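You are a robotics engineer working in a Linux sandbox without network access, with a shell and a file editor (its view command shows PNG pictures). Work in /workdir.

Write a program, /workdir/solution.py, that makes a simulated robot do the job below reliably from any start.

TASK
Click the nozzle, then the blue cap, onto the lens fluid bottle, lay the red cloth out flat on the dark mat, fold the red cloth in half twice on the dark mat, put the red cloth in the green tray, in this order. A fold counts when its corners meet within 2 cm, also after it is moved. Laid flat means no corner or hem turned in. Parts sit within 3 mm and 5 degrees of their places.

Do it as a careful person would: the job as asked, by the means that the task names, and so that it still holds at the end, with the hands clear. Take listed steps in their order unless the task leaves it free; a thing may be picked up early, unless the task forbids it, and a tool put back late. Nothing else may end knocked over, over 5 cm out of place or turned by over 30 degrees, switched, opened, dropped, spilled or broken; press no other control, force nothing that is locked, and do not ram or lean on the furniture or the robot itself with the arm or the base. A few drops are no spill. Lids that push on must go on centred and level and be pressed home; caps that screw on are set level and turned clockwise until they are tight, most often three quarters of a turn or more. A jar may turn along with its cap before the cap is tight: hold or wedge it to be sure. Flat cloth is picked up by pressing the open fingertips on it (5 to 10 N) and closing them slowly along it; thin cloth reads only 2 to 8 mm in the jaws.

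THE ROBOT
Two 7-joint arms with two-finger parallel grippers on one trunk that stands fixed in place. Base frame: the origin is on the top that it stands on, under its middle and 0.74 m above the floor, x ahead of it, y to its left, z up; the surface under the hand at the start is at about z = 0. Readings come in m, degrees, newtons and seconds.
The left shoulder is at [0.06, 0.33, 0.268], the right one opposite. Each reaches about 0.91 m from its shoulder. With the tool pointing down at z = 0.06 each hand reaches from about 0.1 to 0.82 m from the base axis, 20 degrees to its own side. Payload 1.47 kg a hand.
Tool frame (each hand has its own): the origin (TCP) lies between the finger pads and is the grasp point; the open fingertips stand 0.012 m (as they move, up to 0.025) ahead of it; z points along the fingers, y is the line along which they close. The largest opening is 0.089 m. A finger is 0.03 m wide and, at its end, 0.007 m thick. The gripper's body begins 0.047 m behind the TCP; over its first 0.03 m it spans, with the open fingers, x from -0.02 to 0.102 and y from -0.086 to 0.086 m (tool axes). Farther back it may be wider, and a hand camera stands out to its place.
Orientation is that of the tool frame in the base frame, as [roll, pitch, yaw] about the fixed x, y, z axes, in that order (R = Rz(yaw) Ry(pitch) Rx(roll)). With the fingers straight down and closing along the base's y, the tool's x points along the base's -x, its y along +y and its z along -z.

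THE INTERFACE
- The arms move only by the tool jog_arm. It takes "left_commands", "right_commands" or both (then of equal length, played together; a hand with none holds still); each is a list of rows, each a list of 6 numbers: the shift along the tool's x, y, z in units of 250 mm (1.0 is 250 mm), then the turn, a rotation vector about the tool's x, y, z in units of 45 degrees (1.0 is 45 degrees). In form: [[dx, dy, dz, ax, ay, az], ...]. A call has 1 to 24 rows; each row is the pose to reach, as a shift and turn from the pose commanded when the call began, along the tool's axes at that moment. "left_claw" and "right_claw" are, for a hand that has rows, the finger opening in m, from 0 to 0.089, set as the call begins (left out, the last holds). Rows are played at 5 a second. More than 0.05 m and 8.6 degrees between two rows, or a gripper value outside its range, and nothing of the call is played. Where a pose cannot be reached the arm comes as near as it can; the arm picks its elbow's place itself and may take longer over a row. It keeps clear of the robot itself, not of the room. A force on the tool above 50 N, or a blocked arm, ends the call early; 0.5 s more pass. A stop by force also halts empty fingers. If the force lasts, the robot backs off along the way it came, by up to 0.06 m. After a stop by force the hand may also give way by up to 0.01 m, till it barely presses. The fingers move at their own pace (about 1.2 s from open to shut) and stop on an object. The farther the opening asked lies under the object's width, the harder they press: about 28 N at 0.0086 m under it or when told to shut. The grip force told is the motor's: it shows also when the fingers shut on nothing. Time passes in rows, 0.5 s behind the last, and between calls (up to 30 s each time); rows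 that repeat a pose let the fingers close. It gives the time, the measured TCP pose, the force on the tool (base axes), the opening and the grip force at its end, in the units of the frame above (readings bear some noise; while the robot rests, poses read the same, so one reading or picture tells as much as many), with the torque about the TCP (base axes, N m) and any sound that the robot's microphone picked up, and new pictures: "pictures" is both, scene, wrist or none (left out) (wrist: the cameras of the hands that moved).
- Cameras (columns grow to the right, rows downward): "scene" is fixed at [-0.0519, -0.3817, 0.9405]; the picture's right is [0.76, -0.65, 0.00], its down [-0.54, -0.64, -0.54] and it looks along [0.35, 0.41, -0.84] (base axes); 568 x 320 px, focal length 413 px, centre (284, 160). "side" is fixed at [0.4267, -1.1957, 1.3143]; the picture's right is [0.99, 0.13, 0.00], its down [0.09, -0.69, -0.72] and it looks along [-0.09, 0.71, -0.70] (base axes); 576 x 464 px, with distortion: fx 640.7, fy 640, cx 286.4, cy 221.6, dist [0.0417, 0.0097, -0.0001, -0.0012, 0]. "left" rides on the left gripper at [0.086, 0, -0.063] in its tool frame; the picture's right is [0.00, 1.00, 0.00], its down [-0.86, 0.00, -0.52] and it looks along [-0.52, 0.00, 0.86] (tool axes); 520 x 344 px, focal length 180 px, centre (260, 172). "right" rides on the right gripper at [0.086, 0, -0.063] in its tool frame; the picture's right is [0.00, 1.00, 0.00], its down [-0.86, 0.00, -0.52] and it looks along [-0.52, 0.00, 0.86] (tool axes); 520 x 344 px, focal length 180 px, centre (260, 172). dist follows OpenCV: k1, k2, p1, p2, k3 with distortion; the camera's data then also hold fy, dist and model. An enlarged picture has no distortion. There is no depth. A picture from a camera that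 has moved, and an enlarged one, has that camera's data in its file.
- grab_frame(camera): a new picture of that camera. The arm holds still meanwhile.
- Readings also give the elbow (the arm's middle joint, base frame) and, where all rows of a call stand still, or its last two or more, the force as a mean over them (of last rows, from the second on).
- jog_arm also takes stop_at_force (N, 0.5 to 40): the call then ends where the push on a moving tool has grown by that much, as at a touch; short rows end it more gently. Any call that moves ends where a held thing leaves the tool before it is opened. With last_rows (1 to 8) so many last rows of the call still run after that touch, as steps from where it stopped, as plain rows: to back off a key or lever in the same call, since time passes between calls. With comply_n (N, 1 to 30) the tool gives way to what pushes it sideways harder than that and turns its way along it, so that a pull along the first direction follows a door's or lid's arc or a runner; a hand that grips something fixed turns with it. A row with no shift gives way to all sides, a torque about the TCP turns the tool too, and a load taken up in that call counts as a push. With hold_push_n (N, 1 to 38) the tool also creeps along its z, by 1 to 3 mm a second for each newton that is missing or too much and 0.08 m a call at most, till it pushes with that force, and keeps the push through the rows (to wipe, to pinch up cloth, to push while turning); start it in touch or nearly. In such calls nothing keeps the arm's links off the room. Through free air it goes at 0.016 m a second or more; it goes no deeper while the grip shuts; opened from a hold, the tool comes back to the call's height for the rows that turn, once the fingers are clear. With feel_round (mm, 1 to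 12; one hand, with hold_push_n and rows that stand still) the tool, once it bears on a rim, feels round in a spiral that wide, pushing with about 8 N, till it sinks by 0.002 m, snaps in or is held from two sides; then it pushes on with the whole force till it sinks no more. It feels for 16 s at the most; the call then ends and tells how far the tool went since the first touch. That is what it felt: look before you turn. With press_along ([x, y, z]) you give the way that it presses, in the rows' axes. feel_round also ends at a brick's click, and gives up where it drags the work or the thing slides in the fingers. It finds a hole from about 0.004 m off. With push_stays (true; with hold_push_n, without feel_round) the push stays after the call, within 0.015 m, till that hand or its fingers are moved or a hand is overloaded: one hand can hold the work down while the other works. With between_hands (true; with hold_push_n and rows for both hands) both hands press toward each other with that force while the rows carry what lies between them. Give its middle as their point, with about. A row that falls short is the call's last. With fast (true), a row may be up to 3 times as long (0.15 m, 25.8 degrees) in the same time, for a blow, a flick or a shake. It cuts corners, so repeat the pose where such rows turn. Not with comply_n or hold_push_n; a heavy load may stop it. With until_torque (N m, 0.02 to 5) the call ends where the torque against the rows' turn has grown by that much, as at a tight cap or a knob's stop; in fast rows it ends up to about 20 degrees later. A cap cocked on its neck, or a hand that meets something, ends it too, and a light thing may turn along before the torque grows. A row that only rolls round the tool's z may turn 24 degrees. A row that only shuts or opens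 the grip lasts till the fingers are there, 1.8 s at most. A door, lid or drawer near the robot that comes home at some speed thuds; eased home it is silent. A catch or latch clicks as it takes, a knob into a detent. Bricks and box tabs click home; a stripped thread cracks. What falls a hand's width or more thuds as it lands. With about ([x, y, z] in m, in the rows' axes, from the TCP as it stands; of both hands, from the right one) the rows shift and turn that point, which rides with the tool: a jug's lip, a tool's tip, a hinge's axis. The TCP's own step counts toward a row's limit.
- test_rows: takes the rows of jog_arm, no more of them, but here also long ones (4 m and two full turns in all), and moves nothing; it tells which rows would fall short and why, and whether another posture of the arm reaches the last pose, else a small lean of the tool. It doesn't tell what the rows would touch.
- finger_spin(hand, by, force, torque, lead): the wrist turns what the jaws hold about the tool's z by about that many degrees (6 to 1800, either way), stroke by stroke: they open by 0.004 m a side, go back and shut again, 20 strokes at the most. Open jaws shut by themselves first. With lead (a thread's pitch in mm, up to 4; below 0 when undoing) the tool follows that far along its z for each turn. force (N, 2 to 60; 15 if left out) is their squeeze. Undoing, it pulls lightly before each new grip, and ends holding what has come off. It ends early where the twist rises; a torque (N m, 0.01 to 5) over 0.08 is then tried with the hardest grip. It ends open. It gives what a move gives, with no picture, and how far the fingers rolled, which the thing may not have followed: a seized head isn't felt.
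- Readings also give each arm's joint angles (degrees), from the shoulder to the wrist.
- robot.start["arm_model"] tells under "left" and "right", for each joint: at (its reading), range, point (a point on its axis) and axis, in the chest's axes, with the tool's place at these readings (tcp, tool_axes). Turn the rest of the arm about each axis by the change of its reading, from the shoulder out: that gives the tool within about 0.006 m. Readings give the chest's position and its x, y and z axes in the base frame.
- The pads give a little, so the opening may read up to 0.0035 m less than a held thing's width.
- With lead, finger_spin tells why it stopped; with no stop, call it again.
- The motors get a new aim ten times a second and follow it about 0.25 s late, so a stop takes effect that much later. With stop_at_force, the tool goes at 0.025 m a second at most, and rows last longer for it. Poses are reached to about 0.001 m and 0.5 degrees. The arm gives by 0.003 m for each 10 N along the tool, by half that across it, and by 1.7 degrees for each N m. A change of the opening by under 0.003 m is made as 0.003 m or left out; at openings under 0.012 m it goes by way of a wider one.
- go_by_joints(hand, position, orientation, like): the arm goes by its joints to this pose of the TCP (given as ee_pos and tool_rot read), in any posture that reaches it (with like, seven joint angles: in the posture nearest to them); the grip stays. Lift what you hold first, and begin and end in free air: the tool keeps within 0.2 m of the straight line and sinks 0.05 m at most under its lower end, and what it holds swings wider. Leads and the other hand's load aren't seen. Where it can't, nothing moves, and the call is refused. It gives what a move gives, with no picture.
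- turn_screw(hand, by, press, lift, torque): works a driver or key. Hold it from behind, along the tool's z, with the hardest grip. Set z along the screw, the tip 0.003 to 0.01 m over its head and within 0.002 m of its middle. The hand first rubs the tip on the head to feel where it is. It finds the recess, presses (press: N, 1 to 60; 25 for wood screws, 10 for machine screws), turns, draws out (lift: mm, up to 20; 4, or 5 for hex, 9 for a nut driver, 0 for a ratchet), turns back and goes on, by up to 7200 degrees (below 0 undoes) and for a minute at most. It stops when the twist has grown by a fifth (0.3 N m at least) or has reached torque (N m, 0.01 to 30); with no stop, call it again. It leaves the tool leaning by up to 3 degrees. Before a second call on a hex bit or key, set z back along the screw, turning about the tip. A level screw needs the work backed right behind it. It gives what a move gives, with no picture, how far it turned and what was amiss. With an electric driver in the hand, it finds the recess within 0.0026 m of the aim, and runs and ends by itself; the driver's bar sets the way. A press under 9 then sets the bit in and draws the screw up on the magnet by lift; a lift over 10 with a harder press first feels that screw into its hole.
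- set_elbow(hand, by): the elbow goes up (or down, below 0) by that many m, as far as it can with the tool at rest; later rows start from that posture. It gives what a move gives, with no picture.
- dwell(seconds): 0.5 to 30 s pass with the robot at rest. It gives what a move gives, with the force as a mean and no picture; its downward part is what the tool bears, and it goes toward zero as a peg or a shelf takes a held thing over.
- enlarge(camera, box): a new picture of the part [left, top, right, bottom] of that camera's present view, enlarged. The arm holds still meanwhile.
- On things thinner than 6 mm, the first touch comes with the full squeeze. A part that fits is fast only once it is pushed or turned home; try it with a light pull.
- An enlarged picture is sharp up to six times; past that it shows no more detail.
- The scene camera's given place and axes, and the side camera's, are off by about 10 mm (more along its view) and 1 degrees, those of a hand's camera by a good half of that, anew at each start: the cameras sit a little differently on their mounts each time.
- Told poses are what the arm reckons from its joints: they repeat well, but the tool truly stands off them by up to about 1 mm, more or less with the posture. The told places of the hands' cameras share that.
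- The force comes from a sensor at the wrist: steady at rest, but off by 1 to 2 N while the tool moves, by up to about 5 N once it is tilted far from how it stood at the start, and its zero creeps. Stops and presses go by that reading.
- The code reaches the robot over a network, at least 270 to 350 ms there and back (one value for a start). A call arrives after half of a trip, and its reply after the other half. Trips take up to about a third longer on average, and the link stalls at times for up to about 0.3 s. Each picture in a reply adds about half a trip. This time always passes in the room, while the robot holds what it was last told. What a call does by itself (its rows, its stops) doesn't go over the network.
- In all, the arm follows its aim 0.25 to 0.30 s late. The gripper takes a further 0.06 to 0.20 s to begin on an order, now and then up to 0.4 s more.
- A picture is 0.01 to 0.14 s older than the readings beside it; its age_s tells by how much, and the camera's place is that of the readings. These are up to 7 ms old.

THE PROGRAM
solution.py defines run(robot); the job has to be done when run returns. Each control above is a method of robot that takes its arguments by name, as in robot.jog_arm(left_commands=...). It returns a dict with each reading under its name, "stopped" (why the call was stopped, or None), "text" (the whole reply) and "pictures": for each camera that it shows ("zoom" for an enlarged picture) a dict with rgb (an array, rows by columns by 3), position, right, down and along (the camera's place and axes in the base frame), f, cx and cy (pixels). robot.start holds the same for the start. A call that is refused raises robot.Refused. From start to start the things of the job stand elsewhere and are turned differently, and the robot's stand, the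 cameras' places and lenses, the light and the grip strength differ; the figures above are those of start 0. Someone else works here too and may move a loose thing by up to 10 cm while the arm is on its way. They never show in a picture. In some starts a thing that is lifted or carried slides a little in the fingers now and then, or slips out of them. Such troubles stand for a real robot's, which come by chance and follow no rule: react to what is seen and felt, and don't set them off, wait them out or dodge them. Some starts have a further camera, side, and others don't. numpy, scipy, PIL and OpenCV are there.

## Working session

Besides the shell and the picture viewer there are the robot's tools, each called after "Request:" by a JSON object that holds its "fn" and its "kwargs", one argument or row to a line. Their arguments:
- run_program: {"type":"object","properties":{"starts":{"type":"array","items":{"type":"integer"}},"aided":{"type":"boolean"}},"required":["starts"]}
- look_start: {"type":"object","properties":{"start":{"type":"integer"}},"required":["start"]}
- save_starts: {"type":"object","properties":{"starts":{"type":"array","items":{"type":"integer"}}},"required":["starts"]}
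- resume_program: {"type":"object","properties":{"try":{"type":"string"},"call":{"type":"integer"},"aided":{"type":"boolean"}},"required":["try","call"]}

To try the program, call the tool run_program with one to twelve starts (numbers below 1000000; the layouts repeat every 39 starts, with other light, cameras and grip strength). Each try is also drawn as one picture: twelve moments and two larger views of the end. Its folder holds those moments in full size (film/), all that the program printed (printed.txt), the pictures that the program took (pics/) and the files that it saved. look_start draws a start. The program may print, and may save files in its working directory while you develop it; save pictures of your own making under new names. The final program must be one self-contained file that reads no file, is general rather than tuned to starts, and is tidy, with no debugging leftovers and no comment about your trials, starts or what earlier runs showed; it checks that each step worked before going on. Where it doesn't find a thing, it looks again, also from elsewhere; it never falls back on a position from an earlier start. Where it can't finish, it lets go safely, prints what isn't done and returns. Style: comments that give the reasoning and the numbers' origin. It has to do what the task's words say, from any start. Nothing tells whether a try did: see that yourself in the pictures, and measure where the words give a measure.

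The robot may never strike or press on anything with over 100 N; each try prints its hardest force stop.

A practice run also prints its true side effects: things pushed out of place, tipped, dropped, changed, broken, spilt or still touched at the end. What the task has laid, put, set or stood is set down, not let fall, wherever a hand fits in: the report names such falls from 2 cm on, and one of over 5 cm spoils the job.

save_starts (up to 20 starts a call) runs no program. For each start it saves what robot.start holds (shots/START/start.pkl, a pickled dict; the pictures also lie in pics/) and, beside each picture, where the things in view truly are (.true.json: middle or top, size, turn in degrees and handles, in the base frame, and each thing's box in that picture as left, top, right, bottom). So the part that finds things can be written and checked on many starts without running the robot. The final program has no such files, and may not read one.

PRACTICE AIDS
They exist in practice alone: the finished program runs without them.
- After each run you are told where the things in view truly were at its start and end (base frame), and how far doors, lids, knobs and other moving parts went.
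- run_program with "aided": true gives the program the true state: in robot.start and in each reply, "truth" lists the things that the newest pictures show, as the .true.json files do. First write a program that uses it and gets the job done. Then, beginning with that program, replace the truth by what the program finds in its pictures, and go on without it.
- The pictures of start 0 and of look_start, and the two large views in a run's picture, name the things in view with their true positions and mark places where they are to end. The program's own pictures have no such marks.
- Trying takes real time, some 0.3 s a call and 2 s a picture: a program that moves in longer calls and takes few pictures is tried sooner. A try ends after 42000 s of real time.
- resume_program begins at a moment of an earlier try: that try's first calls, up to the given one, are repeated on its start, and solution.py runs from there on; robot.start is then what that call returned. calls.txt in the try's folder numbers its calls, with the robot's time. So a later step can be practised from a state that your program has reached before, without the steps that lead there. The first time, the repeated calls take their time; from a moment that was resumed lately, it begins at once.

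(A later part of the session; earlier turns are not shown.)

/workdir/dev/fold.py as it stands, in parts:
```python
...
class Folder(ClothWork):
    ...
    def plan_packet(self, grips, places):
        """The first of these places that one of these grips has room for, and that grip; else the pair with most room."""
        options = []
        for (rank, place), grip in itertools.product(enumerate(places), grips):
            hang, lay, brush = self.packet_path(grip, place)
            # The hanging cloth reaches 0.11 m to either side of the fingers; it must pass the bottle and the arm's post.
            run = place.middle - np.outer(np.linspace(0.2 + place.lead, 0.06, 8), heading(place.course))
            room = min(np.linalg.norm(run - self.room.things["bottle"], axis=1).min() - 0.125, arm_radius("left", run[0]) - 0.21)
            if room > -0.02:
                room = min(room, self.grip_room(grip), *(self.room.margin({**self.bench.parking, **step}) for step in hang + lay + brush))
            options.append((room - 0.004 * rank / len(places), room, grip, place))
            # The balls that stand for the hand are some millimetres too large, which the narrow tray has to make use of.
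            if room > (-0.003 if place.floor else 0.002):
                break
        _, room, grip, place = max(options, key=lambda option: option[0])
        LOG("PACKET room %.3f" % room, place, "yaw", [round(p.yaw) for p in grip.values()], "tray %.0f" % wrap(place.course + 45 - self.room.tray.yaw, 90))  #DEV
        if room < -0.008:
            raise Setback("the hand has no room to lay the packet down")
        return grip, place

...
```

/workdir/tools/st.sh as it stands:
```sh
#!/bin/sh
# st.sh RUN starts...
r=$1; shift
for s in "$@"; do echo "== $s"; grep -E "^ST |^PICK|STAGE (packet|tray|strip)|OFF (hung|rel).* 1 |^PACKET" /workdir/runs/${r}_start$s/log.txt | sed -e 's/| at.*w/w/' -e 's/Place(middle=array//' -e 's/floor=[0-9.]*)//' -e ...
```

Request:
{"fn": "run_program", "kwargs": {
  "starts": [17,20,21,27,28,29,30,31,32,33,34,35],
  "aided": true
}}

```text
start 17: the program ran to its end; ended at 478 s after 236 calls; force stops 0; side effects: none; picture: runs/090_start17/film.png
truly, at the start (base frame, m): lens fluid bottle middle [0.287, -0.046, 0.037], turned -83.0 degrees; white dropper nozzle middle [0.144, -0.125, 0.014], turned 7.0 degrees; blue dropper cap middle [0.267, -0.127, 0.01], turned 111.0 degrees; red cloth middle [0.223, -0.238, 0.018], its own corners [[0.154, -0.159, 0.003], [0.141, -0.24, 0.001], [0.199, -0.38, 0.001], [0.337, -0.26, 0.002]], 30% lying open; dark mat top [0.355, 0.23, 0.0], turned 90.0 degrees; cloth tray top [0.506, -0.099, 0.004], turned -64.0 degrees; window handle middle [0.729, -0.493, 0.537], turned to 0.0 degrees (shut 0.0, open 90.0); green tray middle [0.506, -0.099, 0.011], turned -64.0 degrees; pegged wooden platter middle [0.255, -0.57, 0.019], turned -90.0 degrees
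truly, at the end (base frame, m): lens fluid bottle middle [0.287, -0.046, 0.037], turned -83.0 degrees; white dropper nozzle middle [0.144, -0.125, 0.014], turned 7.0 degrees; blue dropper cap middle [0.267, -0.127, 0.01], turned 111.0 degrees; red cloth middle [0.505, -0.09, 0.007], its own corners [[0.486, 0.006, 0.005], [0.49, 0.008, 0.006], [0.493, 0.009, 0.008], [0.491, 0.007, 0.011]], 27% lying open; dark mat top [0.355, 0.23, 0.0], turned 90.0 degrees; cloth tray top [0.506, -0.099, 0.004], turned -64.0 degrees; folded green t-shirt middle [0.255, 0.601, 0.03], turned -89.0 degrees; folded orange t-shirt middle [0.261, 0.607, 0.01], turned -91.0 degrees; pegged wooden platter middle [0.255, -0.57, 0.019], turned -90.0 degrees; small yellow t-shirt middle [0.538, 0.62, 0.035], its own corners (two of the hem, then the upper outer ends) [[0.441, 0.599, 0.002], [0.531, 0.585, 0.001], [0.61, 0.549, 0.001], [0.504, 0.718, 0.001]], the middle of its top edge [0.636, 0.659, 0.008], 23% lying open; nylon glide ring middle [0.07, -0.495, 0.006], turned 90.0 degrees; green tray middle [0.506, -0.099, 0.011], turned -64.0 degrees; brass collar middle [0.07, -0.585, 0.004], turned 90.0 degrees
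truly, parts that move: window handle turns from 0 (shut) to 90 (open) degrees: 0 at the start, 0 to 0 on the way, 0 at the end
| flat6 S7 P14! P9 T8 t478

start 20: the program ran to its end; ended at 661 s after 327 calls; force stops 0; side effects: none; picture: runs/090_start20/film.png
truly, at the start (base frame, m): lens fluid bottle middle [0.197, -0.103, 0.037], turned -117.0 degrees; white dropper nozzle middle [0.064, 0.121, 0.014], turned 164.0 degrees; blue dropper cap middle [0.327, -0.097, 0.01], turned -135.0 degrees; red cloth middle [0.253, -0.249, 0.016], its own corners [[0.167, -0.185, 0.01], [0.219, -0.231, 0.001], [0.233, -0.377, 0.001], [0.378, -0.242, 0.001]], 31% lying open; dark mat top [0.355, 0.23, 0.0], turned 90.0 degrees; cloth tray top [0.495, -0.1, 0.004], turned -78.0 degrees; green tray middle [0.495, -0.1, 0.011], turned -78.0 degrees
truly, at the end (base frame, m): lens fluid bottle middle [0.197, -0.103, 0.037], turned -117.0 degrees; white dropper nozzle middle [0.064, 0.121, 0.014], turned 164.0 degrees; blue dropper cap middle [0.327, -0.097, 0.01], turned -135.0 degrees; red cloth middle [0.312, 0.294, 0.002], its own corners [[0.201, 0.461, 0.001], [0.137, 0.201, 0.001], [0.417, 0.113, 0.001], [0.481, 0.399, 0.001]], 93% lying open; dark mat top [0.355, 0.23, 0.0], turned 90.0 degrees; cloth tray top [0.495, -0.1, 0.004], turned -78.0 degrees; folded green t-shirt middle [0.255, 0.601, 0.03], turned -89.0 degrees; folded orange t-shirt middle [0.261, 0.607, 0.01], turned -91.0 degrees; pegged wooden platter middle [0.255, -0.57, 0.019], turned -90.0 degrees; small yellow t-shirt middle [0.538, 0.62, 0.035], its own corners (two of the hem, then the upper outer ends) [[0.441, 0.599, 0.002], [0.531, 0.585, 0.001], [0.61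, 0.549, 0.001], [0.504, 0.718, 0.001]], the middle of its top edge [0.636, 0.659, 0.008], 23% lying open; nylon glide ring middle [0.07, -0.495, 0.006], turned 90.0 degrees; green tray middle [0.495, -0.1, 0.011], turned -78.0 degrees; brass collar middle [0.07, -0.585, 0.004], turned 90.0 degrees
Trying again: a hand could not get over the cloth
Trying again: a hand could not get over the cloth
Trying again: a hand could not get over the cloth
Trying again: a hand could not get over the cloth
Trying again: a hand could not get over the cloth
Trying again: a hand could not get over the cloth
Trying again: a hand could not get over the cloth
Trying again: a hand could not get over the cloth
Trying again: a hand could not get over the cloth
Trying again: a hand could not get over the cloth
Trying again: a hand could not get over the cloth
Trying again: a hand could not get over the cloth
Trying again: a hand could not get over the cloth
Trying again: a hand could not get over the cloth
Stopped: time. Not done: lay the cloth out flat; fold the cloth twice; put the cloth in the tray.
t660

start 21: the program ran to its end; ended at 522 s after 252 calls; force stops 0; side effects: none; picture: runs/090_start21/film.png
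truly, at the start (base frame, m): lens fluid bottle middle [0.028, -0.099, 0.037], turned -138.0 degrees; white dropper nozzle middle [0.317, -0.109, 0.014], turned -106.0 degrees; blue dropper cap middle [0.2, -0.09, 0.01], turned 28.0 degrees; red cloth middle [0.266, -0.307, 0.017], its own corners [[0.186, -0.239, 0.006], [0.224, -0.316, 0.001], [0.254, -0.434, 0.001], [0.366, -0.292, 0.001]], 30% lying open; dark mat top [0.405, 0.18, 0.0], turned 90.0 degrees; cloth tray top [0.546, -0.159, 0.004], turned -110.0 degrees; pegged wooden platter middle [0.305, -0.62, 0.019], turned -90.0 degrees; green tray middle [0.546, -0.159, 0.011], turned -110.0 degrees; nylon glide ring middle [0.12, -0.545, 0.006], turned 90.0 degrees
truly, at the end (base frame, m): lens fluid bottle middle [0.028, -0.099, 0.037], turned -138.0 degrees; white dropper nozzle middle [0.317, -0.109, 0.014], turned -106.0 degrees; blue dropper cap middle [0.2, -0.09, 0.01], turned 28.0 degrees; red cloth middle [0.543, -0.148, 0.007], its own corners [[0.5, -0.06, 0.008], [0.491, -0.061, 0.009], [0.49, -0.063, 0.009], [0.493, -0.067, 0.005]], 27% lying open; dark mat top [0.405, 0.18, 0.0], turned 90.0 degrees; cloth tray top [0.546, -0.159, 0.004], turned -110.0 degrees; folded green t-shirt middle [0.305, 0.551, 0.03], turned -89.0 degrees; folded orange t-shirt middle [0.311, 0.556, 0.01], turned -91.0 degrees; pegged wooden platter middle [0.305, -0.62, 0.019], turned -90.0 degrees; nylon glide ring middle [0.12, -0.545, 0.006], turned 90.0 degrees; small yellow t-shirt middle [0.589, 0.57, 0.035], its own corners (two of the hem, then the upper outer ends) [[0.491, 0.548, 0.002], [0.581, 0.534, 0.001], [0.66, 0.499, 0.001], [0.554, 0.668, 0.001]], the middle of its top edge [0.686, 0.609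, 0.008], 23% lying open; green tray middle [0.546, -0.159, 0.011], turned -110.0 degrees; brass collar middle [0.12, -0.635, 0.004], turned 90.0 degrees
| flat8 S4 P21 T10 t522

start 27: the program ran to its end; ended at 638 s after 293 calls; force stops 0; side effects: none; picture: runs/090_start27/film.png
truly, at the start (base frame, m): lens fluid bottle middle [0.23, -0.03, 0.037], turned -138.0 degrees; white dropper nozzle middle [0.295, -0.141, 0.014], turned 81.0 degrees; blue dropper cap middle [0.124, 0.036, 0.01], turned -167.0 degrees; red cloth middle [0.22, -0.261, 0.015], its own corners [[0.142, -0.203, 0.001], [0.155, -0.271, 0.001], [0.229, -0.391, 0.001], [0.336, -0.31, 0.002]], 27% lying open; dark mat top [0.355, 0.23, 0.0], turned 90.0 degrees; cloth tray top [0.497, -0.106, 0.004], turned -69.0 degrees; green tray middle [0.497, -0.106, 0.011], turned -69.0 degrees; pegged wooden platter middle [0.255, -0.57, 0.019], turned -90.0 degrees; window handle middle [0.729, -0.493, 0.537], turned to 0.0 degrees (shut 0.0, open 90.0)
truly, at the end (base frame, m): lens fluid bottle middle [0.23, -0.03, 0.037], turned -138.0 degrees; white dropper nozzle middle [0.295, -0.141, 0.014], turned 81.0 degrees; blue dropper cap middle [0.124, 0.036, 0.01], turned -167.0 degrees; red cloth middle [0.495, -0.093, 0.007], its own corners [[0.421, -0.037, 0.005], [0.421, -0.031, 0.005], [0.419, -0.027, 0.01], [0.418, -0.033, 0.012]], 26% lying open; dark mat top [0.355, 0.23, 0.0], turned 90.0 degrees; cloth tray top [0.497, -0.106, 0.004], turned -69.0 degrees; folded green t-shirt middle [0.255, 0.601, 0.03], turned -89.0 degrees; folded orange t-shirt middle [0.261, 0.607, 0.01], turned -91.0 degrees; pegged wooden platter middle [0.255, -0.57, 0.019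], turned -90.0 degrees; small yellow t-shirt middle [0.538, 0.62, 0.035], its own corners (two of the hem, then the upper outer ends) [[0.441, 0.599, 0.002], [0.531, 0.585, 0.001], [0.61, 0.549, 0.001], [0.504, 0.718, 0.001]], the middle of its top edge [0.636, 0.659, 0.008], 23% lying open; nylon glide ring middle [0.07, -0.495, 0.006], turned 90.0 degrees; green tray middle [0.497, -0.106, 0.011], turned -69.0 degrees; brass collar middle [0.07, -0.585, 0.004], turned 90.0 degrees
truly, parts that move: window handle turns from 0 (shut) to 90 (open) degrees: 0 at the start, 0 to 0 on the way, 0 at the end
| flat9 S4 P19! P18 T11 t637

start 28: the program ran to its end; ended at 485 s after 243 calls; force stops 0; side effects: none; picture: runs/090_start28/film.png
truly, at the start (base frame, m): lens fluid bottle middle [0.222, -0.048, 0.037], turned 12.0 degrees; white dropper nozzle middle [0.257, -0.113, 0.014], turned -81.0 degrees; blue dropper cap middle [0.113, -0.085, 0.01], turned -26.0 degrees; red cloth middle [0.253, -0.249, 0.016], its own corners [[0.167, -0.185, 0.01], [0.219, -0.231, 0.001], [0.233, -0.377, 0.001], [0.378, -0.242, 0.001]], 31% lying open; dark mat top [0.355, 0.23, 0.0], turned 90.0 degrees; cloth tray top [0.527, -0.166, 0.004], turned -95.0 degrees; window handle middle [0.729, -0.493, 0.537], turned to 0.0 degrees (shut 0.0, open 90.0); green tray middle [0.527, -0.166, 0.011], turned -95.0 degrees; pegged wooden platter middle [0.255, -0.57, 0.019], turned -90.0 degrees
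truly, at the end (base frame, m): lens fluid bottle middle [0.222, -0.048, 0.037], turned 12.0 degrees; white dropper nozzle middle [0.257, -0.113, 0.014], turned -81.0 degrees; blue dropper cap middle [0.113, -0.085, 0.01], turned -26.0 degrees; red cloth middle [0.536, -0.152, 0.007], its own corners [[0.481, -0.068, 0.008], [0.474, -0.076, 0.014], [0.471, -0.076, 0.015], [0.479, -0.076, 0.005]], 27% lying open; dark mat top [0.355, 0.23, 0.0], turned 90.0 degrees; cloth tray top [0.527, -0.166, 0.004], turned -95.0 degrees; folded green t-shirt middle [0.255, 0.601, 0.03], turned -89.0 degrees; folded orange t-shirt middle [0.261, 0.607, 0.01], turned -91.0 degrees; pegged wooden platter middle [0.255, -0.57, 0.019], turned -90.0 degrees; small yellow t-shirt middle [0.538, 0.62, 0.035], its own corners (two of the hem, then the upper outer ends) [[0.441, 0.599, 0.002], [0.531, 0.585, 0.001], [0.61, 0.549, 0.001], [0.504, 0.718, 0.001]], the middle of its top edge [0.636, 0.659, 0.008], 23% lying open; nylon glide ring middle [0.07, -0.495, 0.006], turned 90.0 degrees; green tray middle [0.527, -0.166, 0.011], turned -95.0 degrees; brass collar middle [0.07, -0.585, 0.004], turned 90.0 degrees
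truly, parts that move: window handle turns from 0 (shut) to 90 (open) degrees: 0 at the start, 0 to 0 on the way, 0 at the end
| flat5 S5 P23! P16! P34! P18! T15! t484

start 29: the program ran to its end; ended at 509 s after 246 calls; force stops 0; side effects: none; picture: runs/090_start29/film.png
truly, at the start (base frame, m): lens fluid bottle middle [0.087, -0.147, 0.037], turned -125.0 degrees; white dropper nozzle middle [0.325, -0.24, 0.014], turned -11.0 degrees; blue dropper cap middle [0.072, -0.045, 0.01], turned 172.0 degrees; red cloth middle [0.272, -0.413, 0.017], its own corners [[0.195, -0.323, 0.001], [0.213, -0.411, 0.001], [0.256, -0.542, 0.001], [0.413, -0.415, 0.001]], 33% lying open; dark mat top [0.405, 0.08, 0.0], turned 90.0 degrees; cloth tray top [0.539, -0.22, 0.004], turned -111.0 degrees; green tray middle [0.539, -0.22, 0.011], turned -111.0 degrees
truly, at the end (base frame, m): lens fluid bottle middle [0.087, -0.147, 0.037], turned -125.0 degrees; white dropper nozzle middle [0.325, -0.24, 0.014], turned -11.0 degrees; blue dropper cap middle [0.072, -0.045, 0.01], turned 172.0 degrees; red cloth middle [0.538, -0.212, 0.007], its own corners [[0.49, -0.124, 0.005], [0.489, -0.126, 0.005], [0.482, -0.129, 0.009], [0.486, -0.134, 0.005]], 27% lying open; dark mat top [0.405, 0.08, 0.0], turned 90.0 degrees; cloth tray top [0.539, -0.22, 0.004], turned -111.0 degrees; folded green t-shirt middle [0.305, 0.451, 0.03], turned -89.0 degrees; folded orange t-shirt middle [0.311, 0.457, 0.01], turned -91.0 degrees; green tray middle [0.539, -0.22, 0.011], turned -111.0 degrees; small yellow t-shirt middle [0.588, 0.47, 0.035], its own corners (two of the hem, then the upper outer ends) [[0.491, 0.449, 0.002], [0.581, 0.435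, 0.001], [0.66, 0.4, 0.001], [0.554, 0.568, 0.001]], the middle of its top edge [0.686, 0.509, 0.008], 23% lying open; nylon glide ring middle [0.12, -0.645, 0.006], turned 90.0 degrees; pegged wooden platter middle [0.305, -0.72, 0.019], turned -90.0 degrees
| flat4 S7 P20! P20! P30! P26! P17 T11! t509

start 30: the program ran to its end; ended at 732 s after 377 calls; force stops 0; side effects: none; picture: runs/090_start30/film.png
truly, at the start (base frame, m): lens fluid bottle middle [0.123, -0.231, 0.037], turned -6.0 degrees; white dropper nozzle middle [0.243, -0.155, 0.014], turned 179.0 degrees; blue dropper cap middle [0.093, -0.019, 0.01], turned 173.0 degrees; red cloth middle [0.27, -0.357, 0.017], its own corners [[0.2, -0.29, 0.006], [0.227, -0.347, 0.001], [0.264, -0.483, 0.001], [0.262, -0.361, 0.033]], 22% lying open; dark mat top [0.405, 0.13, 0.0], turned 90.0 degrees; cloth tray top [0.446, -0.148, 0.004], turned -100.0 degrees; green tray middle [0.446, -0.148, 0.011], turned -100.0 degrees; pegged wooden platter middle [0.305, -0.67, 0.019], turned -90.0 degrees
truly, at the end (base frame, m): lens fluid bottle middle [0.123, -0.231, 0.037], turned -6.0 degrees; white dropper nozzle middle [0.243, -0.155, 0.014], turned 179.0 degrees; blue dropper cap middle [0.093, -0.019, 0.01], turned 173.0 degrees; red cloth middle [0.295, 0.123, 0.004], its own corners [[0.325, 0.021, 0.001], [0.329, 0.045, 0.001], [0.339, 0.043, 0.002], [0.383, 0.05, 0.001]], 31% lying open; dark mat top [0.405, 0.13, 0.0], turned 90.0 degrees; cloth tray top [0.446, -0.148, 0.004], turned -100.0 degrees; folded green t-shirt middle [0.305, 0.501, 0.03], turned -89.0 degrees; folded orange t-shirt middle [0.311, 0.507, 0.01], turned -91.0 degrees; green tray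 middle [0.446, -0.148, 0.011], turned -100.0 degrees; small yellow t-shirt middle [0.588, 0.52, 0.035], its own corners (two of the hem, then the upper outer ends) [[0.491, 0.499, 0.002], [0.581, 0.485, 0.001], [0.66, 0.45, 0.001], [0.554, 0.618, 0.001]], the middle of its top edge [0.686, 0.559, 0.008], 23% lying open; pegged wooden platter middle [0.305, -0.67, 0.019], turned -90.0 degrees; nylon glide ring middle [0.12, -0.595, 0.006], turned 90.0 degrees
Trying again: the second fold is askew
Stopped: time. Not done: lay the cloth out flat; fold the cloth twice; put the cloth in the tray.
| flat14 S5 P65! t732

start 31: the program ran to its end; ended at 662 s after 310 calls; force stops 0; side effects: none; picture: runs/090_start31/film.png
truly, at the start (base frame, m): lens fluid bottle middle [0.098, 0.026, 0.037], turned -87.0 degrees; white dropper nozzle middle [0.296, -0.107, 0.014], turned -61.0 degrees; blue dropper cap middle [0.172, -0.053, 0.01], turned 162.0 degrees; red cloth middle [0.258, -0.307, 0.016], its own corners [[0.182, -0.226, 0.009], [0.21, -0.287, 0.001], [0.251, -0.443, 0.001], [0.322, -0.288, 0.013]], 27% lying open; dark mat top [0.405, 0.18, 0.0], turned 90.0 degrees; cloth tray top [0.543, -0.151, 0.004], turned -98.0 degrees; green tray middle [0.543, -0.151, 0.011], turned -98.0 degrees
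truly, at the end (base frame, m): lens fluid bottle middle [0.098, 0.026, 0.037], turned -87.0 degrees; white dropper nozzle middle [0.296, -0.107, 0.014], turned -61.0 degrees; blue dropper cap middle [0.172, -0.053, 0.01], turned 162.0 degrees; red cloth middle [0.374, 0.198, 0.003], its own corners [[0.505, 0.354, 0.004], [0.515, 0.072, 0.002], [0.26, 0.041, 0.001], [0.261, 0.295, 0.001]], 88% lying open; dark mat top [0.405, 0.18, 0.0], turned 90.0 degrees; cloth tray top [0.544, -0.158, 0.004], turned -98.0 degrees; folded green t-shirt middle [0.305, 0.551, 0.03], turned -89.0 degrees; folded orange t-shirt middle [0.311, 0.557, 0.01], turned -91.0 degrees; pegged wooden platter middle [0.305, -0.62, 0.019], turned -90.0 degrees; nylon glide ring middle [0.12, -0.545, 0.006], turned 90.0 degrees; small yellow t-shirt middle [0.588, 0.57, 0.035], its own corners (two of the hem, then the upper outer ends) [[0.491, 0.549, 0.002], [0.581, 0.535, 0.001], [0.66, 0.5, 0.001], [0.554, 0.668, 0.001]], the middle of its top edge [0.686, 0.609, 0.008], 23% lying open; green tray middle [0.544, -0.158, 0.011], turned -98.0 degrees; brass collar middle [0.12, -0.635, 0.004], turned 90.0 degrees
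Stopped: time. Not done: lay the cloth out flat; fold the cloth twice; put the cloth in the tray.
t662

start 32: the program ran to its end; ended at 362 s after 176 calls; force stops 0; side effects: none; picture: runs/090_start32/film.png
truly, at the start (base frame, m): lens fluid bottle middle [0.325, -0.105, 0.037], turned 75.0 degrees; white dropper nozzle middle [0.085, -0.093, 0.014], turned 83.0 degrees; blue dropper cap middle [0.314, -0.189, 0.01], turned -108.0 degrees; red cloth middle [0.303, -0.299, 0.016], its own corners [[0.217, -0.235, 0.01], [0.269, -0.281, 0.001], [0.283, -0.427, 0.001], [0.428, -0.292, 0.001]], 31% lying open; dark mat top [0.405, 0.18, 0.0], turned 90.0 degrees; cloth tray top [0.538, -0.159, 0.004], turned -99.0 degrees; green tray middle [0.538, -0.159, 0.011], turned -99.0 degrees
truly, at the end (base frame, m): lens fluid bottle middle [0.325, -0.105, 0.037], turned 75.0 degrees; white dropper nozzle middle [0.085, -0.093, 0.014], turned 83.0 degrees; blue dropper cap middle [0.314, -0.189, 0.01], turned -108.0 degrees; red cloth middle [0.539, -0.147, 0.007], its own corners [[0.481, -0.065, 0.006], [0.48, -0.067, 0.006], [0.478, -0.067, 0.007], [0.48, -0.075, 0.005]], 26% lying open; dark mat top [0.405, 0.18, 0.0], turned 90.0 degrees; cloth tray top [0.538, -0.159, 0.004], turned -99.0 degrees; folded green t-shirt middle [0.305, 0.551, 0.03], turned -89.0 degrees; folded orange t-shirt middle [0.311, 0.557, 0.01], turned -91.0 degrees; pegged wooden platter middle [0.305, -0.62, 0.019], turned -90.0 degrees; nylon glide ring middle [0.12, -0.545, 0.006], turned 90.0 degrees; small yellow t-shirt middle [0.588, 0.57, 0.035], its own corners (two of the hem, then the upper outer ends) [[0.491, 0.549, 0.002], [0.581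, 0.535, 0.001], [0.66, 0.5, 0.001], [0.554, 0.668, 0.001]], the middle of its top edge [0.686, 0.609, 0.008], 23% lying open; green tray middle [0.538, -0.159, 0.011], turned -99.0 degrees; brass collar middle [0.12, -0.635, 0.004], turned 90.0 degrees
| flat4 S7 P8 T10 t362

start 33: the program ran to its end; ended at 734 s after 374 calls; force stops 0; side effects: none; picture: runs/090_start33/film.png
truly, at the start (base frame, m): lens fluid bottle middle [0.121, -0.115, 0.037], turned 77.0 degrees; white dropper nozzle middle [0.272, -0.083, 0.014], turned -160.0 degrees; blue dropper cap middle [0.169, -0.054, 0.01], turned -62.0 degrees; red cloth middle [0.303, -0.299, 0.016], its own corners [[0.217, -0.235, 0.01], [0.269, -0.281, 0.001], [0.283, -0.427, 0.001], [0.428, -0.292, 0.001]], 31% lying open; dark mat top [0.405, 0.18, 0.0], turned 90.0 degrees; cloth tray top [0.574, -0.094, 0.004], turned -107.0 degrees; green tray middle [0.574, -0.094, 0.011], turned -107.0 degrees
truly, at the end (base frame, m): lens fluid bottle middle [0.121, -0.115, 0.037], turned 77.0 degrees; white dropper nozzle middle [0.272, -0.083, 0.014], turned -160.0 degrees; blue dropper cap middle [0.169, -0.054, 0.01], turned -62.0 degrees; red cloth middle [0.337, 0.253, 0.01], its own corners [[0.286, 0.216, 0.001], [0.273, 0.351, 0.002], [0.266, 0.395, 0.001], [0.331, 0.131, 0.001]], 37% lying open; dark mat top [0.405, 0.18, 0.0], turned 90.0 degrees; cloth tray top [0.574, -0.094, 0.004], turned -106.0 degrees; folded green t-shirt middle [0.305, 0.551, 0.03], turned -89.0 degrees; folded orange t-shirt middle [0.311, 0.557, 0.01], turned -91.0 degrees; pegged wooden platter middle [0.305, -0.62, 0.019], turned -90.0 degrees; nylon glide ring middle [0.12, -0.545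, 0.006], turned 90.0 degrees; small yellow t-shirt middle [0.588, 0.57, 0.035], its own corners (two of the hem, then the upper outer ends) [[0.491, 0.549, 0.002], [0.581, 0.535, 0.001], [0.66, 0.5, 0.001], [0.554, 0.668, 0.001]], the middle of its top edge [0.686, 0.609, 0.008], 23% lying open; brass collar middle [0.12, -0.635, 0.004], turned 90.0 degrees
Trying again: the first fold is askew
Stopped: time. Not done: lay the cloth out flat; fold the cloth twice; put the cloth in the tray.
| flat5 S5 A6! t734

start 34: the program ran to its end; ended at 802 s after 366 calls; force stops 0; side effects: none; picture: runs/090_start34/film.png
truly, at the start (base frame, m): lens fluid bottle middle [0.283, -0.112, 0.037], turned 14.0 degrees; white dropper nozzle middle [0.097, 0.067, 0.014], turned 58.0 degrees; blue dropper cap middle [0.157, -0.095, 0.01], turned -1.0 degrees; red cloth middle [0.22, -0.252, 0.014], its own corners [[0.15, -0.183, 0.002], [0.15, -0.251, 0.001], [0.228, -0.393, 0.001], [0.31, -0.227, 0.001]], 29% lying open; dark mat top [0.355, 0.23, 0.0], turned 90.0 degrees; cloth tray top [0.509, -0.05, 0.004], turned -110.0 degrees; green tray middle [0.509, -0.05, 0.011], turned -110.0 degrees; pegged wooden platter middle [0.255, -0.57, 0.019], turned -90.0 degrees
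truly, at the end (base frame, m): lens fluid bottle middle [0.283, -0.112, 0.037], turned 14.0 degrees; white dropper nozzle middle [0.097, 0.067, 0.014], turned 58.0 degrees; blue dropper cap middle [0.157, -0.095, 0.01], turned -1.0 degrees; red cloth middle [0.41, 0.276, 0.004], its own corners [[0.337, 0.343, 0.007], [0.332, 0.337, 0.009], [0.321, 0.312, 0.001], [0.347, 0.325, 0.001]], 27% lying open; dark mat top [0.355, 0.23, 0.0], turned 90.0 degrees; cloth tray top [0.509, -0.05, 0.004], turned -110.0 degrees; folded green t-shirt middle [0.255, 0.601, 0.03], turned -89.0 degrees; folded orange t-shirt middle [0.261, 0.606, 0.01], turned -91.0 degrees; pegged wooden platter middle [0.255, -0.57, 0.019], turned -90.0 degrees; small yellow t-shirt middle [0.539, 0.62, 0.035], its own corners (two of the hem, then the upper outer ends) [[0.441, 0.598, 0.002], [0.531, 0.584, 0.001], [0.61, 0.549, 0.001], [0.504, 0.718, 0.001]], the middle of its top edge [0.636, 0.659, 0.008], 23% lying open; nylon glide ring middle [0.07, -0.495, 0.006], turned 90.0 degrees; brass collar middle [0.07, -0.585, 0.004], turned 90.0 degrees
Trying again: a hand could not get over the cloth
Trying again: a hand could not get over the cloth
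Trying again: the second fold is askew
Stopped: time. Not done: lay the cloth out flat; fold the cloth twice; put the cloth in the tray.
| flat11 S2 P18! P31! P29! P32! P26! P35! t802

start 35: the program ran to its end; ended at 879 s after 437 calls; force stops 0; side effects: none; picture: runs/090_start35/film.png
truly, at the start (base frame, m): lens fluid bottle middle [0.37, -0.113, 0.037], turned -103.0 degrees; white dropper nozzle middle [0.28, -0.042, 0.014], turned -37.0 degrees; blue dropper cap middle [0.242, -0.115, 0.01], turned -2.0 degrees; red cloth middle [0.271, -0.26, 0.018], its own corners [[0.191, -0.195, 0.001], [0.169, -0.27, 0.001], [0.256, -0.396, 0.001], [0.376, -0.234, 0.001]], 31% lying open; dark mat top [0.405, 0.23, 0.0], turned 90.0 degrees; cloth tray top [0.572, -0.104, 0.004], turned -72.0 degrees; green tray middle [0.572, -0.104, 0.011], turned -72.0 degrees; pegged wooden platter middle [0.305, -0.57, 0.019], turned -90.0 degrees
truly, at the end (base frame, m): lens fluid bottle middle [0.37, -0.113, 0.037], turned -103.0 degrees; white dropper nozzle middle [0.28, -0.042, 0.014], turned -37.0 degrees; blue dropper cap middle [0.242, -0.115, 0.01], turned -2.0 degrees; red cloth middle [0.579, -0.088, 0.007], its own corners [[0.5, -0.024, 0.009], [0.518, -0.017, 0.005], [0.51, -0.017, 0.005], [0.507, -0.017, 0.005]], 26% lying open; dark mat top [0.405, 0.23, 0.0], turned 90.0 degrees; cloth tray top [0.572, -0.104, 0.004], turned -72.0 degrees; folded green t-shirt middle [0.305, 0.601, 0.03], turned -89.0 degrees; folded orange t-shirt middle [0.311, 0.607, 0.01], turned -91.0 degrees; pegged wooden platter middle [0.305, -0.57, 0.019], turned -90.0 degrees; nylon glide ring middle [0.12, -0.495, 0.006], turned 90.0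 degrees; small yellow t-shirt middle [0.588, 0.62, 0.035], its own corners (two of the hem, then the upper outer ends) [[0.491, 0.599, 0.002], [0.581, 0.585, 0.001], [0.66, 0.55, 0.001], [0.554, 0.718, 0.001]], the middle of its top edge [0.686, 0.659, 0.008], 23% lying open; brass collar middle [0.12, -0.585, 0.004], turned 90.0 degrees
Trying again: the first fold is askew
| flat6 S33! | flat6 S8 P22! P51! P40! P55! T20! t878
```

```bash
cd /workdir; for d in runs/090_*; do echo "$d: $(cat $d/printed.txt | tr '\n' ' ' | cut -c1-250)"; grep -hE "HEIGHTS|^FOLD1" $d/log.txt | cut -c1-110; done
```

```text
runs/090_start17: | flat6 S7 P14! P9 T8 t478 
HEIGHTS [ 9.8  1.7  0.7 -1.2] true [13, 2, 1, 3] at [34, 123, -147, -57] par [-0.0079 -0.4265]
FOLD1 125 [0.4724 0.243 ] 78 tilt 35
runs/090_start20: Trying again: a hand could not get over the cloth Trying again: a hand could not get over the cloth Trying again: a hand could not get over the cloth Trying again: a hand could not get over the cloth Trying again: a hand could not get over the cloth 
runs/090_start21: | flat8 S4 P21 T10 t522 
HEIGHTS [ 1.   0.2 -0.4  6.1] true [2, 1, 1, 6] at [46, 136, -133, -44] par [ 0.0086 -0.6099]
FOLD1 125 [0.4632 0.1918] 92 tilt 35
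runs/090_start27: | flat9 S4 P19! P18 T11 t637 
HEIGHTS [-2.7 -0.7  0.1  0.9] true [1, 1, 1, 3] at [44, 135, -134, -46] par [-0.0079 -0.5922]
FOLD1 125 [0.4349 0.2228] 89 tilt 35
runs/090_start28: | flat5 S5 P23! P16! P34! P18! T15! t484 
HEIGHTS [-3.9  0.5  1.2 -0.6] true [1, 1, 1, 4] at [46, 135, -134, -45] par [-0.0052 -0.6088]
FOLD1 133 [0.4469 0.2083] 91 tilt 35
runs/090_start29: | flat4 S7 P20! P20! P30! P26! P17 T11! t509 
HEIGHTS [-2.3  4.  -1.8 -1.5] true [1, 4, 1, 1] at [47, 135, -134, -45] par [-0.0154 -0.5239]
FOLD1 125 [0.4644 0.1718] -180 tilt 35
runs/090_start30: Trying again: the second fold is askew Stopped: time. Not done: lay the cloth out flat; fold the cloth twice; put the cloth in the tray. | flat14 S5 P65! t732 
HEIGHTS [0.7 0.7 0.3 1.4] true [2, 2, 1, 1] at [47, 137, -134, -44] par [-0.0068 -0.4897]
FOLD1 125 [0.4655 0.2008] 91 tilt 35
runs/090_start31: Stopped: time. Not done: lay the cloth out flat; fold the cloth twice; put the cloth in the tray. t662 
runs/090_start32: | flat4 S7 P8 T10 t362 
HEIGHTS [-1.6  1.2 -1.5  1.1] true [2, 1, 1, 1] at [42, 132, -138, -47] par [ 0.0138 -0.594 ]
FOLD1 125 [0.4635 0.1921] 88 tilt 35
runs/090_start33: Trying again: the first fold is askew Stopped: time. Not done: lay the cloth out flat; fold the cloth twice; put the cloth in the tray. | flat5 S5 A6! t734 
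HEIGHTS [-1.9  0.  -1.6  1.6] true [1, 1, 1, 1] at [42, 132, -138, -48] par [ 0.009 -0.503]
FOLD1 125 [0.4645 0.233 ] 88 tilt 35
runs/090_start34: Trying again: a hand could not get over the cloth Trying again: a hand could not get over the cloth Trying again: the second fold is askew Stopped: time. Not done: lay the cloth out flat; fold the cloth twice; put the cloth in the tray. | flat11 S2 P
HEIGHTS [-1.4  4.1  4.4  1.2] true [1, 4, 1, 1] at [45, 134, -136, -46] par [-0.0099 -0.4671]
FOLD1 125 [0.4737 0.3212] 87 tilt 35
runs/090_start35: Trying again: the first fold is askew | flat6 S33! | flat6 S8 P22! P51! P40! P55! T20! t878 
HEIGHTS [0.4 0.1 1.6 6.9] true [1, 1, 1, 6] at [43, 133, -137, -47] par [-0.016  -0.5941]
FOLD1 125 [0.4649 0.202 ] 88 tilt 35
HEIGHTS [-1.9  0.8  3.9  1.7] true [1, 1, 9, 1] at [43, 133, -137, -48] par [-0.0102 -0.5875]
FOLD1 125 [0.4649 0.202 ] 88 tilt 35
```

```bash
cd /workdir; sh tools/st.sh 090 17 21 27 28 29 30 32 34 35 | grep -v "^OFF" | sed -e 's/PACKET room//' -e 's/floor=[0-9.]*,//' -e 's/np.float64//' | cut -c1-130
```

```text
== 17
STAGE strip spread 7 True box [152.5 300.2] miss 2.4
 0.023 ([0.4 , 0.1289]), course=115, face=-1, tilt=35,  lead=0) yaw [39] tray 44
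ST hung way 2 9 -13 2 | u -0 -4 -2 7 | z -2 -1 2 -1  spread 22 w 40
ST free way 1 1 -3 1 | u -0 -6 -1 7 | z -1 2 -3 0  spread 14 w 221
STAGE packet spread 14 False box [155.5 155.9] miss 7.0
 0.006 ([0.413 , 0.2315]), course=-45, face=1, tilt=35,  lead=0.0) yaw [-115] tray -26
ST hung way 2 13 -11 -3 | u 2 -3 -2 3 | z -1 1 1 -1  spread 24 w 26
ST free way 1 4 -2 -3 | u 4 -3 -1 0 | z -2 -2 4 0  spread 9 w 215
STAGE packet spread 9 True box [153.3 153.6] miss 4.5
 -0.001 ([ 0.5139, -0.0856]), course=-90, face=1, tilt=35,  lead=0.0) yaw [4] tray 19
ST hung way 2 6 -8 -0 | u 2 2 -5 2 | z -1 -0 2 -0  spread 16 w 26
ST free way -1 1 0 -1 | u 0 -4 1 3 | z -1 -2 3 1  spread 8 w 221
STAGE tray spread 8 True box [152.2 152.8] miss 3.9
== 21
STAGE strip spread 4 True box [150.8 300.3] miss 3.3
 0.018 ([0.4221, 0.107 ]), course=115, face=-1, tilt=35,  lead=0) yaw [37] tray 0
ST hung way -1 16 -10 -5 | u 10 0 -12 2 | z -1 -0 2 -0  spread 28 w 28
ST free way 3 2 -5 0 | u 8 3 -11 -0 | z -2 6 -2 -2  spread 21 w 220
STAGE packet spread 21 True box [152.1 153.5] miss 5.9
 0.003 ([ 0.5471, -0.1409]), course=-65, face=1, tilt=35,  lead=0.0) yaw [67] tray 0
ST hung way -2 11 -5 -5 | u 5 1 -3 -3 | z -1 2 1 -1  spread 17 w 28
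ST free way 0 4 -1 -3 | u 7 -2 -3 -2 | z 0 -3 1 1  spread 10 w 220
STAGE tray spread 10 True box [153.7 154.9] miss 5.4
== 27
STAGE strip spread 4 True box [149.7 300.4] miss 5.1
 0.022 ([0.413 , 0.1301]), course=110, face=-1, tilt=35,  lead=0) yaw [36] tray 44
ST hung way 8 11 -10 -9 | u -2 -7 -1 10 | z -1 1 2 -3  spread 27 w 40
ST free way 2 -0 -3 1 | u -1 -8 -1 11 | z 2 0 -2 -2  spread 19 w 220
STAGE packet spread 19 False box [152.6 156.8] miss 7.8
 0.008 ([0.4155, 0.2312]), course=-45, face=1, tilt=35,  lead=0.0) yaw [-120] tray -21
ST hung way 9 10 -10 -9 | u 1 -5 2 2 | z -1 3 0 -3  spread 22 w 27
ST free way 1 6 -3 -4 | u 2 -9 2 5 | z -4 -4 5 3  spread 18 w 216
STAGE packet spread 18 True box [151.5 153.1] miss 2.6
 -0.001 ([ 0.4942, -0.089 ]), course=-40, face=1, tilt=20,  lead=0.0) yaw [4] tray -16
ST hung way 10 12 -9 -12 | u 2 -2 -3 4 | z -1 2 2 -2  spread 25 w 40
ST free way 0 4 -1 -4 | u 2 -3 -2 3 | z -3 -3 4 2  spread 11 w 220
STAGE tray spread 11 True box [152.8 155.7] miss 5.6
== 28
STAGE strip spread 5 True box [149.9 298.9] miss 2.0
 0.029 ([0.3237, 0.078 ]), course=130, face=-1, tilt=35,  lead=0.020000000000000046) yaw [45] tray -0
ST hung way 11 16 -16 -12 | u 11 6 -13 -3 | z -1 -0 1 -0  spread 37 w 36
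ST free way 2 2 -4 0 | u 10 8 -12 -5 | z -1 5 -3 -3  spread 23 w 215
STAGE packet spread 23 False box [151.8 154.6] miss 9.2
 0.003 ([0.4139, 0.1689]), course=-45, face=1, tilt=35,  lead=0.0) yaw [83] tray 5
ST hung way 5 11 -8 -8 | u 9 1 -6 -4 | z -1 2 -1 -1  spread 20 w 26
ST free way -0 6 -3 -3 | u 11 -1 -5 -5 | z 0 -2 1 0  spread 16 w 221
STAGE packet spread 16 False box [155.4 157.5] miss 9.1
 0.029 ([0.3237, 0.078 ]), course=130, face=-1, tilt=35,  lead=0.020000000000000046) yaw [3] tray -0
ST hung way 4 10 -8 -6 | u 6 3 -8 -2 | z -4 2 2 -1  spread 21 w 33
ST free way 4 2 -6 -1 | u 13 11 -19 -4 | z 1 3 -3 -3  spread 34 w 221
STAGE packet spread 34 False box [157.9 161.8] miss 18.2
 0.003 ([0.4139, 0.1689]), course=-45, face=1, tilt=35,  lead=0.0) yaw [-99] tray 5
ST hung way 5 8 -7 -5 | u 8 2 -5 -6 | z -2 2 -0 1  spread 18 w 33
ST free way -1 5 -3 -2 | u 11 1 -5 -7 | z -2 -5 4 3  spread 18 w 221
STAGE packet spread 18 False box [157.1 159. ] miss 9.0
 -0.002 ([ 0.5273, -0.1519]), course=-50, face=1, tilt=35,  lead=0.0) yaw [2] tray -0
ST hung way 5 8 -7 -6 | u 6 2 -7 -2 | z -4 2 1 2  spread 18 w 33
ST free way -2 3 -2 0 | u 7 1 -5 -3 | z -3 -6 4 3  spread 15 w 221
STAGE tray spread 15 False box [155.1 156.8] miss 7.1
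== 29
STAGE strip spread 7 True box [150.2 299.8] miss 6.0
 0.023 ([0.4174, 0.0445]), course=115, face=-1, tilt=35,  lead=0) yaw [37] tray 1
ST hung way 8 9 -22 4 | u 9 -4 -9 4 | z -4 -0 4 1  spread 36 w 37
ST free way 4 2 -3 -3 | u 7 -4 -11 8 | z -0 1 -0 -0  spread 20 w 216
STAGE packet spread 20 False box [151.7 155.5] miss 8.1
 0.004 ([ 0.345 , -0.0098]), course=-45, face=1, tilt=35,  lead=0.0) yaw [-116] tray 21
ST hung way 7 5 -17 5 | u 7 -1 -7 1 | z -2 2 -1 1  spread 28 w 28
ST free way -2 7 -4 -1 | u 11 -3 -8 0 | z -0 -2 6 -2  spread 20 w 221
STAGE packet spread 20 False box [156.2 158.6] miss 9.2
 0.023 ([0.4174, 0.0445]), course=115, face=-1, tilt=35,  lead=0) yaw [4] tray 1
ST hung way 6 6 -16 4 | u 7 -0 -8 1 | z -5 3 2 1  spread 27 w 32
ST free way 5 1 -7 1 | u 9 4 -19 6 | z 0 2 -1 -1  spread 30 w 221
STAGE packet spread 30 False box [157.2 159.3] miss 13.8
 0.004 ([ 0.345 , -0.0098]), course=-45, face=1, tilt=35,  lead=0.0) yaw [-121] tray 21
ST hung way 5 4 -14 5 | u 13 2 -12 -3 | z -4 3 -1 0  spread 31 w 39
ST free way -3 7 -2 -2 | u 14 -2 -11 -1 | z 0 -1 3 -2  spread 26 w 221
STAGE packet spread 26 False box [160.3 161.3] miss 13.8
 0.023 ([0.4174, 0.0445]), course=115, face=-1, tilt=35,  lead=0) yaw [6] tray 1
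ST hung way 3 4 -10 3 | u 7 2 -9 0 | z -4 2 1 1  spread 21 w 32
ST free way 4 -0 -4 0 | u 5 0 -9 4 | z 1 2 -3 0  spread 17 w 221
STAGE packet spread 17 True box [151.7 155.8] miss 3.3
 0.004 ([ 0.5426, -0.203 ]), course=-65, face=1, tilt=35,  lead=0.0) yaw [62] tray 1
ST hung way 3 5 -10 3 | u 3 2 -8 3 | z -4 3 1 0  spread 18 w 32
ST free way -2 5 -1 -1 | u 5 -3 -5 3 | z -1 -1 3 -1  spread 11 w 221
STAGE tray spread 11 False box [152.8 154.3] miss 6.3
== 30
STAGE strip spread 5 True box [151.3 299.4] miss 2.5
 0.031 ([0.3009, 0.1042]), course=120, face=-1, tilt=35,  lead=0) yaw [38] tray -5
ST hung way 7 19 -19 -6 | u 36 -29 -7 -0 | z -12 0 7 4  spread 67 w 27
ST free way 11 7 -12 -5 | u 39 -26 -10 -3 | z -0 -0 -0 1  spread 65 w 215
STAGE packet spread 65 False box [171. 185.7] miss 48.4
== 32
STAGE strip spread 7 True box [150.1 297.3] miss 3.2
 0.019 ([0.3701, 0.081 ]), course=125, face=-1, tilt=35,  lead=0) yaw [36] tray -1
ST hung way 7 13 -12 -8 | u 4 0 -3 -1 | z -3 2 -1 2  spread 26 w 27
ST free way 4 0 -3 -1 | u 1 1 -4 1 | z 0 1 -1 -1  spread 8 w 215
STAGE packet spread 8 True box [150.8 151.6] miss 2.9
 0.001 ([ 0.5371, -0.1426]), course=-55, face=1, tilt=35,  lead=0.0) yaw [78] tray -1
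ST hung way 2 9 -7 -4 | u 1 2 -2 -1 | z -3 4 -2 1  spread 18 w 31
ST free way -2 5 -2 -1 | u 3 -4 -1 1 | z 0 -1 1 0  spread 10 w 218
STAGE tray spread 10 True box [152.1 153.1] miss 5.0
== 34
STAGE strip spread 2 True box [148.3 301. ] miss 2.5
 0.020 ([0.3867, 0.2154]), course=115, face=-1, tilt=35,  lead=0) yaw [46] tray -0
ST hung way 11 14 -14 -10 | u 5 -12 -1 7 | z -2 -0 3 -0  spread 31 w 29
ST free way 3 1 -6 1 | u 5 -10 -2 8 | z 6 0 -4 -4  spread 18 w 218
STAGE packet spread 18 False box [154.5 159.9] miss 7.0
 0.004 ([0.4144, 0.2896]), course=-45, face=1, tilt=35,  lead=0.0) yaw [-115] tray 20
ST hung way 10 15 -13 -12 | u 7 -11 -3 7 | z -3 4 1 -1  spread 33 w 29
ST free way 14 -1 -5 -8 | u 8 -18 1 8 | z -2 -2 2 2  spread 31 w 221
STAGE packet spread 31 False box [156.6 159.8] miss 11.7
 0.024 ([0.3867, 0.2154]), course=115, face=-1, tilt=35,  lead=0) yaw [7] tray -0
ST hung way 15 2 -11 -7 | u 4 -18 -1 15 | z 6 -1 -1 -5  spread 34 w 45
ST free way -5 3 -3 5 | u 4 -15 -3 14 | z 10 -3 -3 -3  spread 29 w 218
STAGE packet spread 29 False box [159.4 163. ] miss 18.4
 0.004 ([0.4144, 0.2896]), course=-45, face=1, tilt=35,  lead=0.0) yaw [-118] tray 20
ST hung way 13 7 -12 -8 | u 3 -14 1 10 | z 7 0 -3 -5  spread 29 w 32
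ST free way 12 0 -5 -8 | u 7 -21 4 10 | z -3 -3 4 3  spread 32 w 221
STAGE packet spread 32 False box [159.2 160.6] miss 14.8
 0.020 ([0.3867, 0.2154]), course=115, face=-1, tilt=35,  lead=0) yaw [8] tray -0
ST hung way 14 6 -12 -9 | u 2 -13 -3 14 | z 5 -3 -1 -3  spread 31 w 38
ST free way -6 3 -2 5 | u 3 -13 -1 12 | z 9 -1 -5 -5  spread 26 w 224
STAGE packet spread 26 False box [159.8 160. ] miss 15.6
 0.004 ([0.4144, 0.2896]), course=-45, face=1, tilt=35,  lead=0.0) yaw [-117] tray 20
ST hung way 14 7 -14 -7 | u 3 -14 -1 12 | z 4 3 -2 -4  spread 30 w 29
ST free way 12 3 -7 -8 | u 6 -22 4 12 | z -3 -3 4 3  spread 35 w 221
STAGE packet spread 35 False box [159.6 161.3] miss 14.2
== 35
STAGE strip spread 33 False box [159.2 309.4] miss 12.4
STAGE strip spread 8 True box [150.3 301.7] miss 2.5
 0.051 ([0.4873, 0.1329]), course=110, face=-1, tilt=35,  lead=0) yaw [37] tray -43
ST hung way 10 15 -14 -10 | u 4 2 -10 4 | z 2 1 -1 -1  spread 31 w 28
ST free way 1 -0 -1 0 | u 3 3 -11 4 | z 0 10 -6 -4  spread 22 w 216
STAGE packet spread 22 False box [154.3 154.4] miss 7.6
 0.009 ([0.4055, 0.1104]), course=-45, face=1, tilt=20,  lead=0.0) yaw [-121] tray -18
ST hung way 6 13 -9 -9 | u 4 4 -11 2 | z 2 2 -3 -1  spread 27 w 28
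ST free way -8 36 -14 -13 | u 6 2 -9 1 | z -0 -0 2 -0  spread 51 w 220
STAGE packet spread 51 False box [155.1 160.2] miss 9.0
 0.027 ([0.4873, 0.1329]), course=110, face=-1, tilt=35,  lead=0) yaw [4] tray -43
ST hung way 4 24 -17 -11 | u 1 10 -14 3 | z -4 8 -1 -5  spread 48 w 28
ST free way 7 -16 3 6 | u 1 12 -15 2 | z -2 16 -8 -6  spread 40 w 220
STAGE packet spread 40 False box [153.2 158.7] miss 11.5
 0.009 ([0.4055, 0.1104]), course=-45, face=1, tilt=20,  lead=0.0) yaw [-125] tray -18
ST hung way -1 19 -10 -8 | u 2 6 -10 2 | z -3 12 -4 -4  spread 37 w 28
ST free way -11 39 -14 -15 | u 3 4 -8 1 | z -1 -1 2 -1  spread 55 w 216
STAGE packet spread 55 False box [155.2 157.6] miss 7.6
 -0.002 ([ 0.5702, -0.0866]), course=-45, face=1, tilt=20,  lead=0.0) yaw [4] tray -18
ST hung way -1 22 -11 -10 | u 1 11 -13 1 | z -4 13 -3 -5  spread 43 w 32
ST free way -0 5 -2 -2 | u 2 8 -10 -0 | z -1 -1 3 -1  spread 20 w 220
STAGE tray spread 20 False box [152. 159.3] miss 7.0
```

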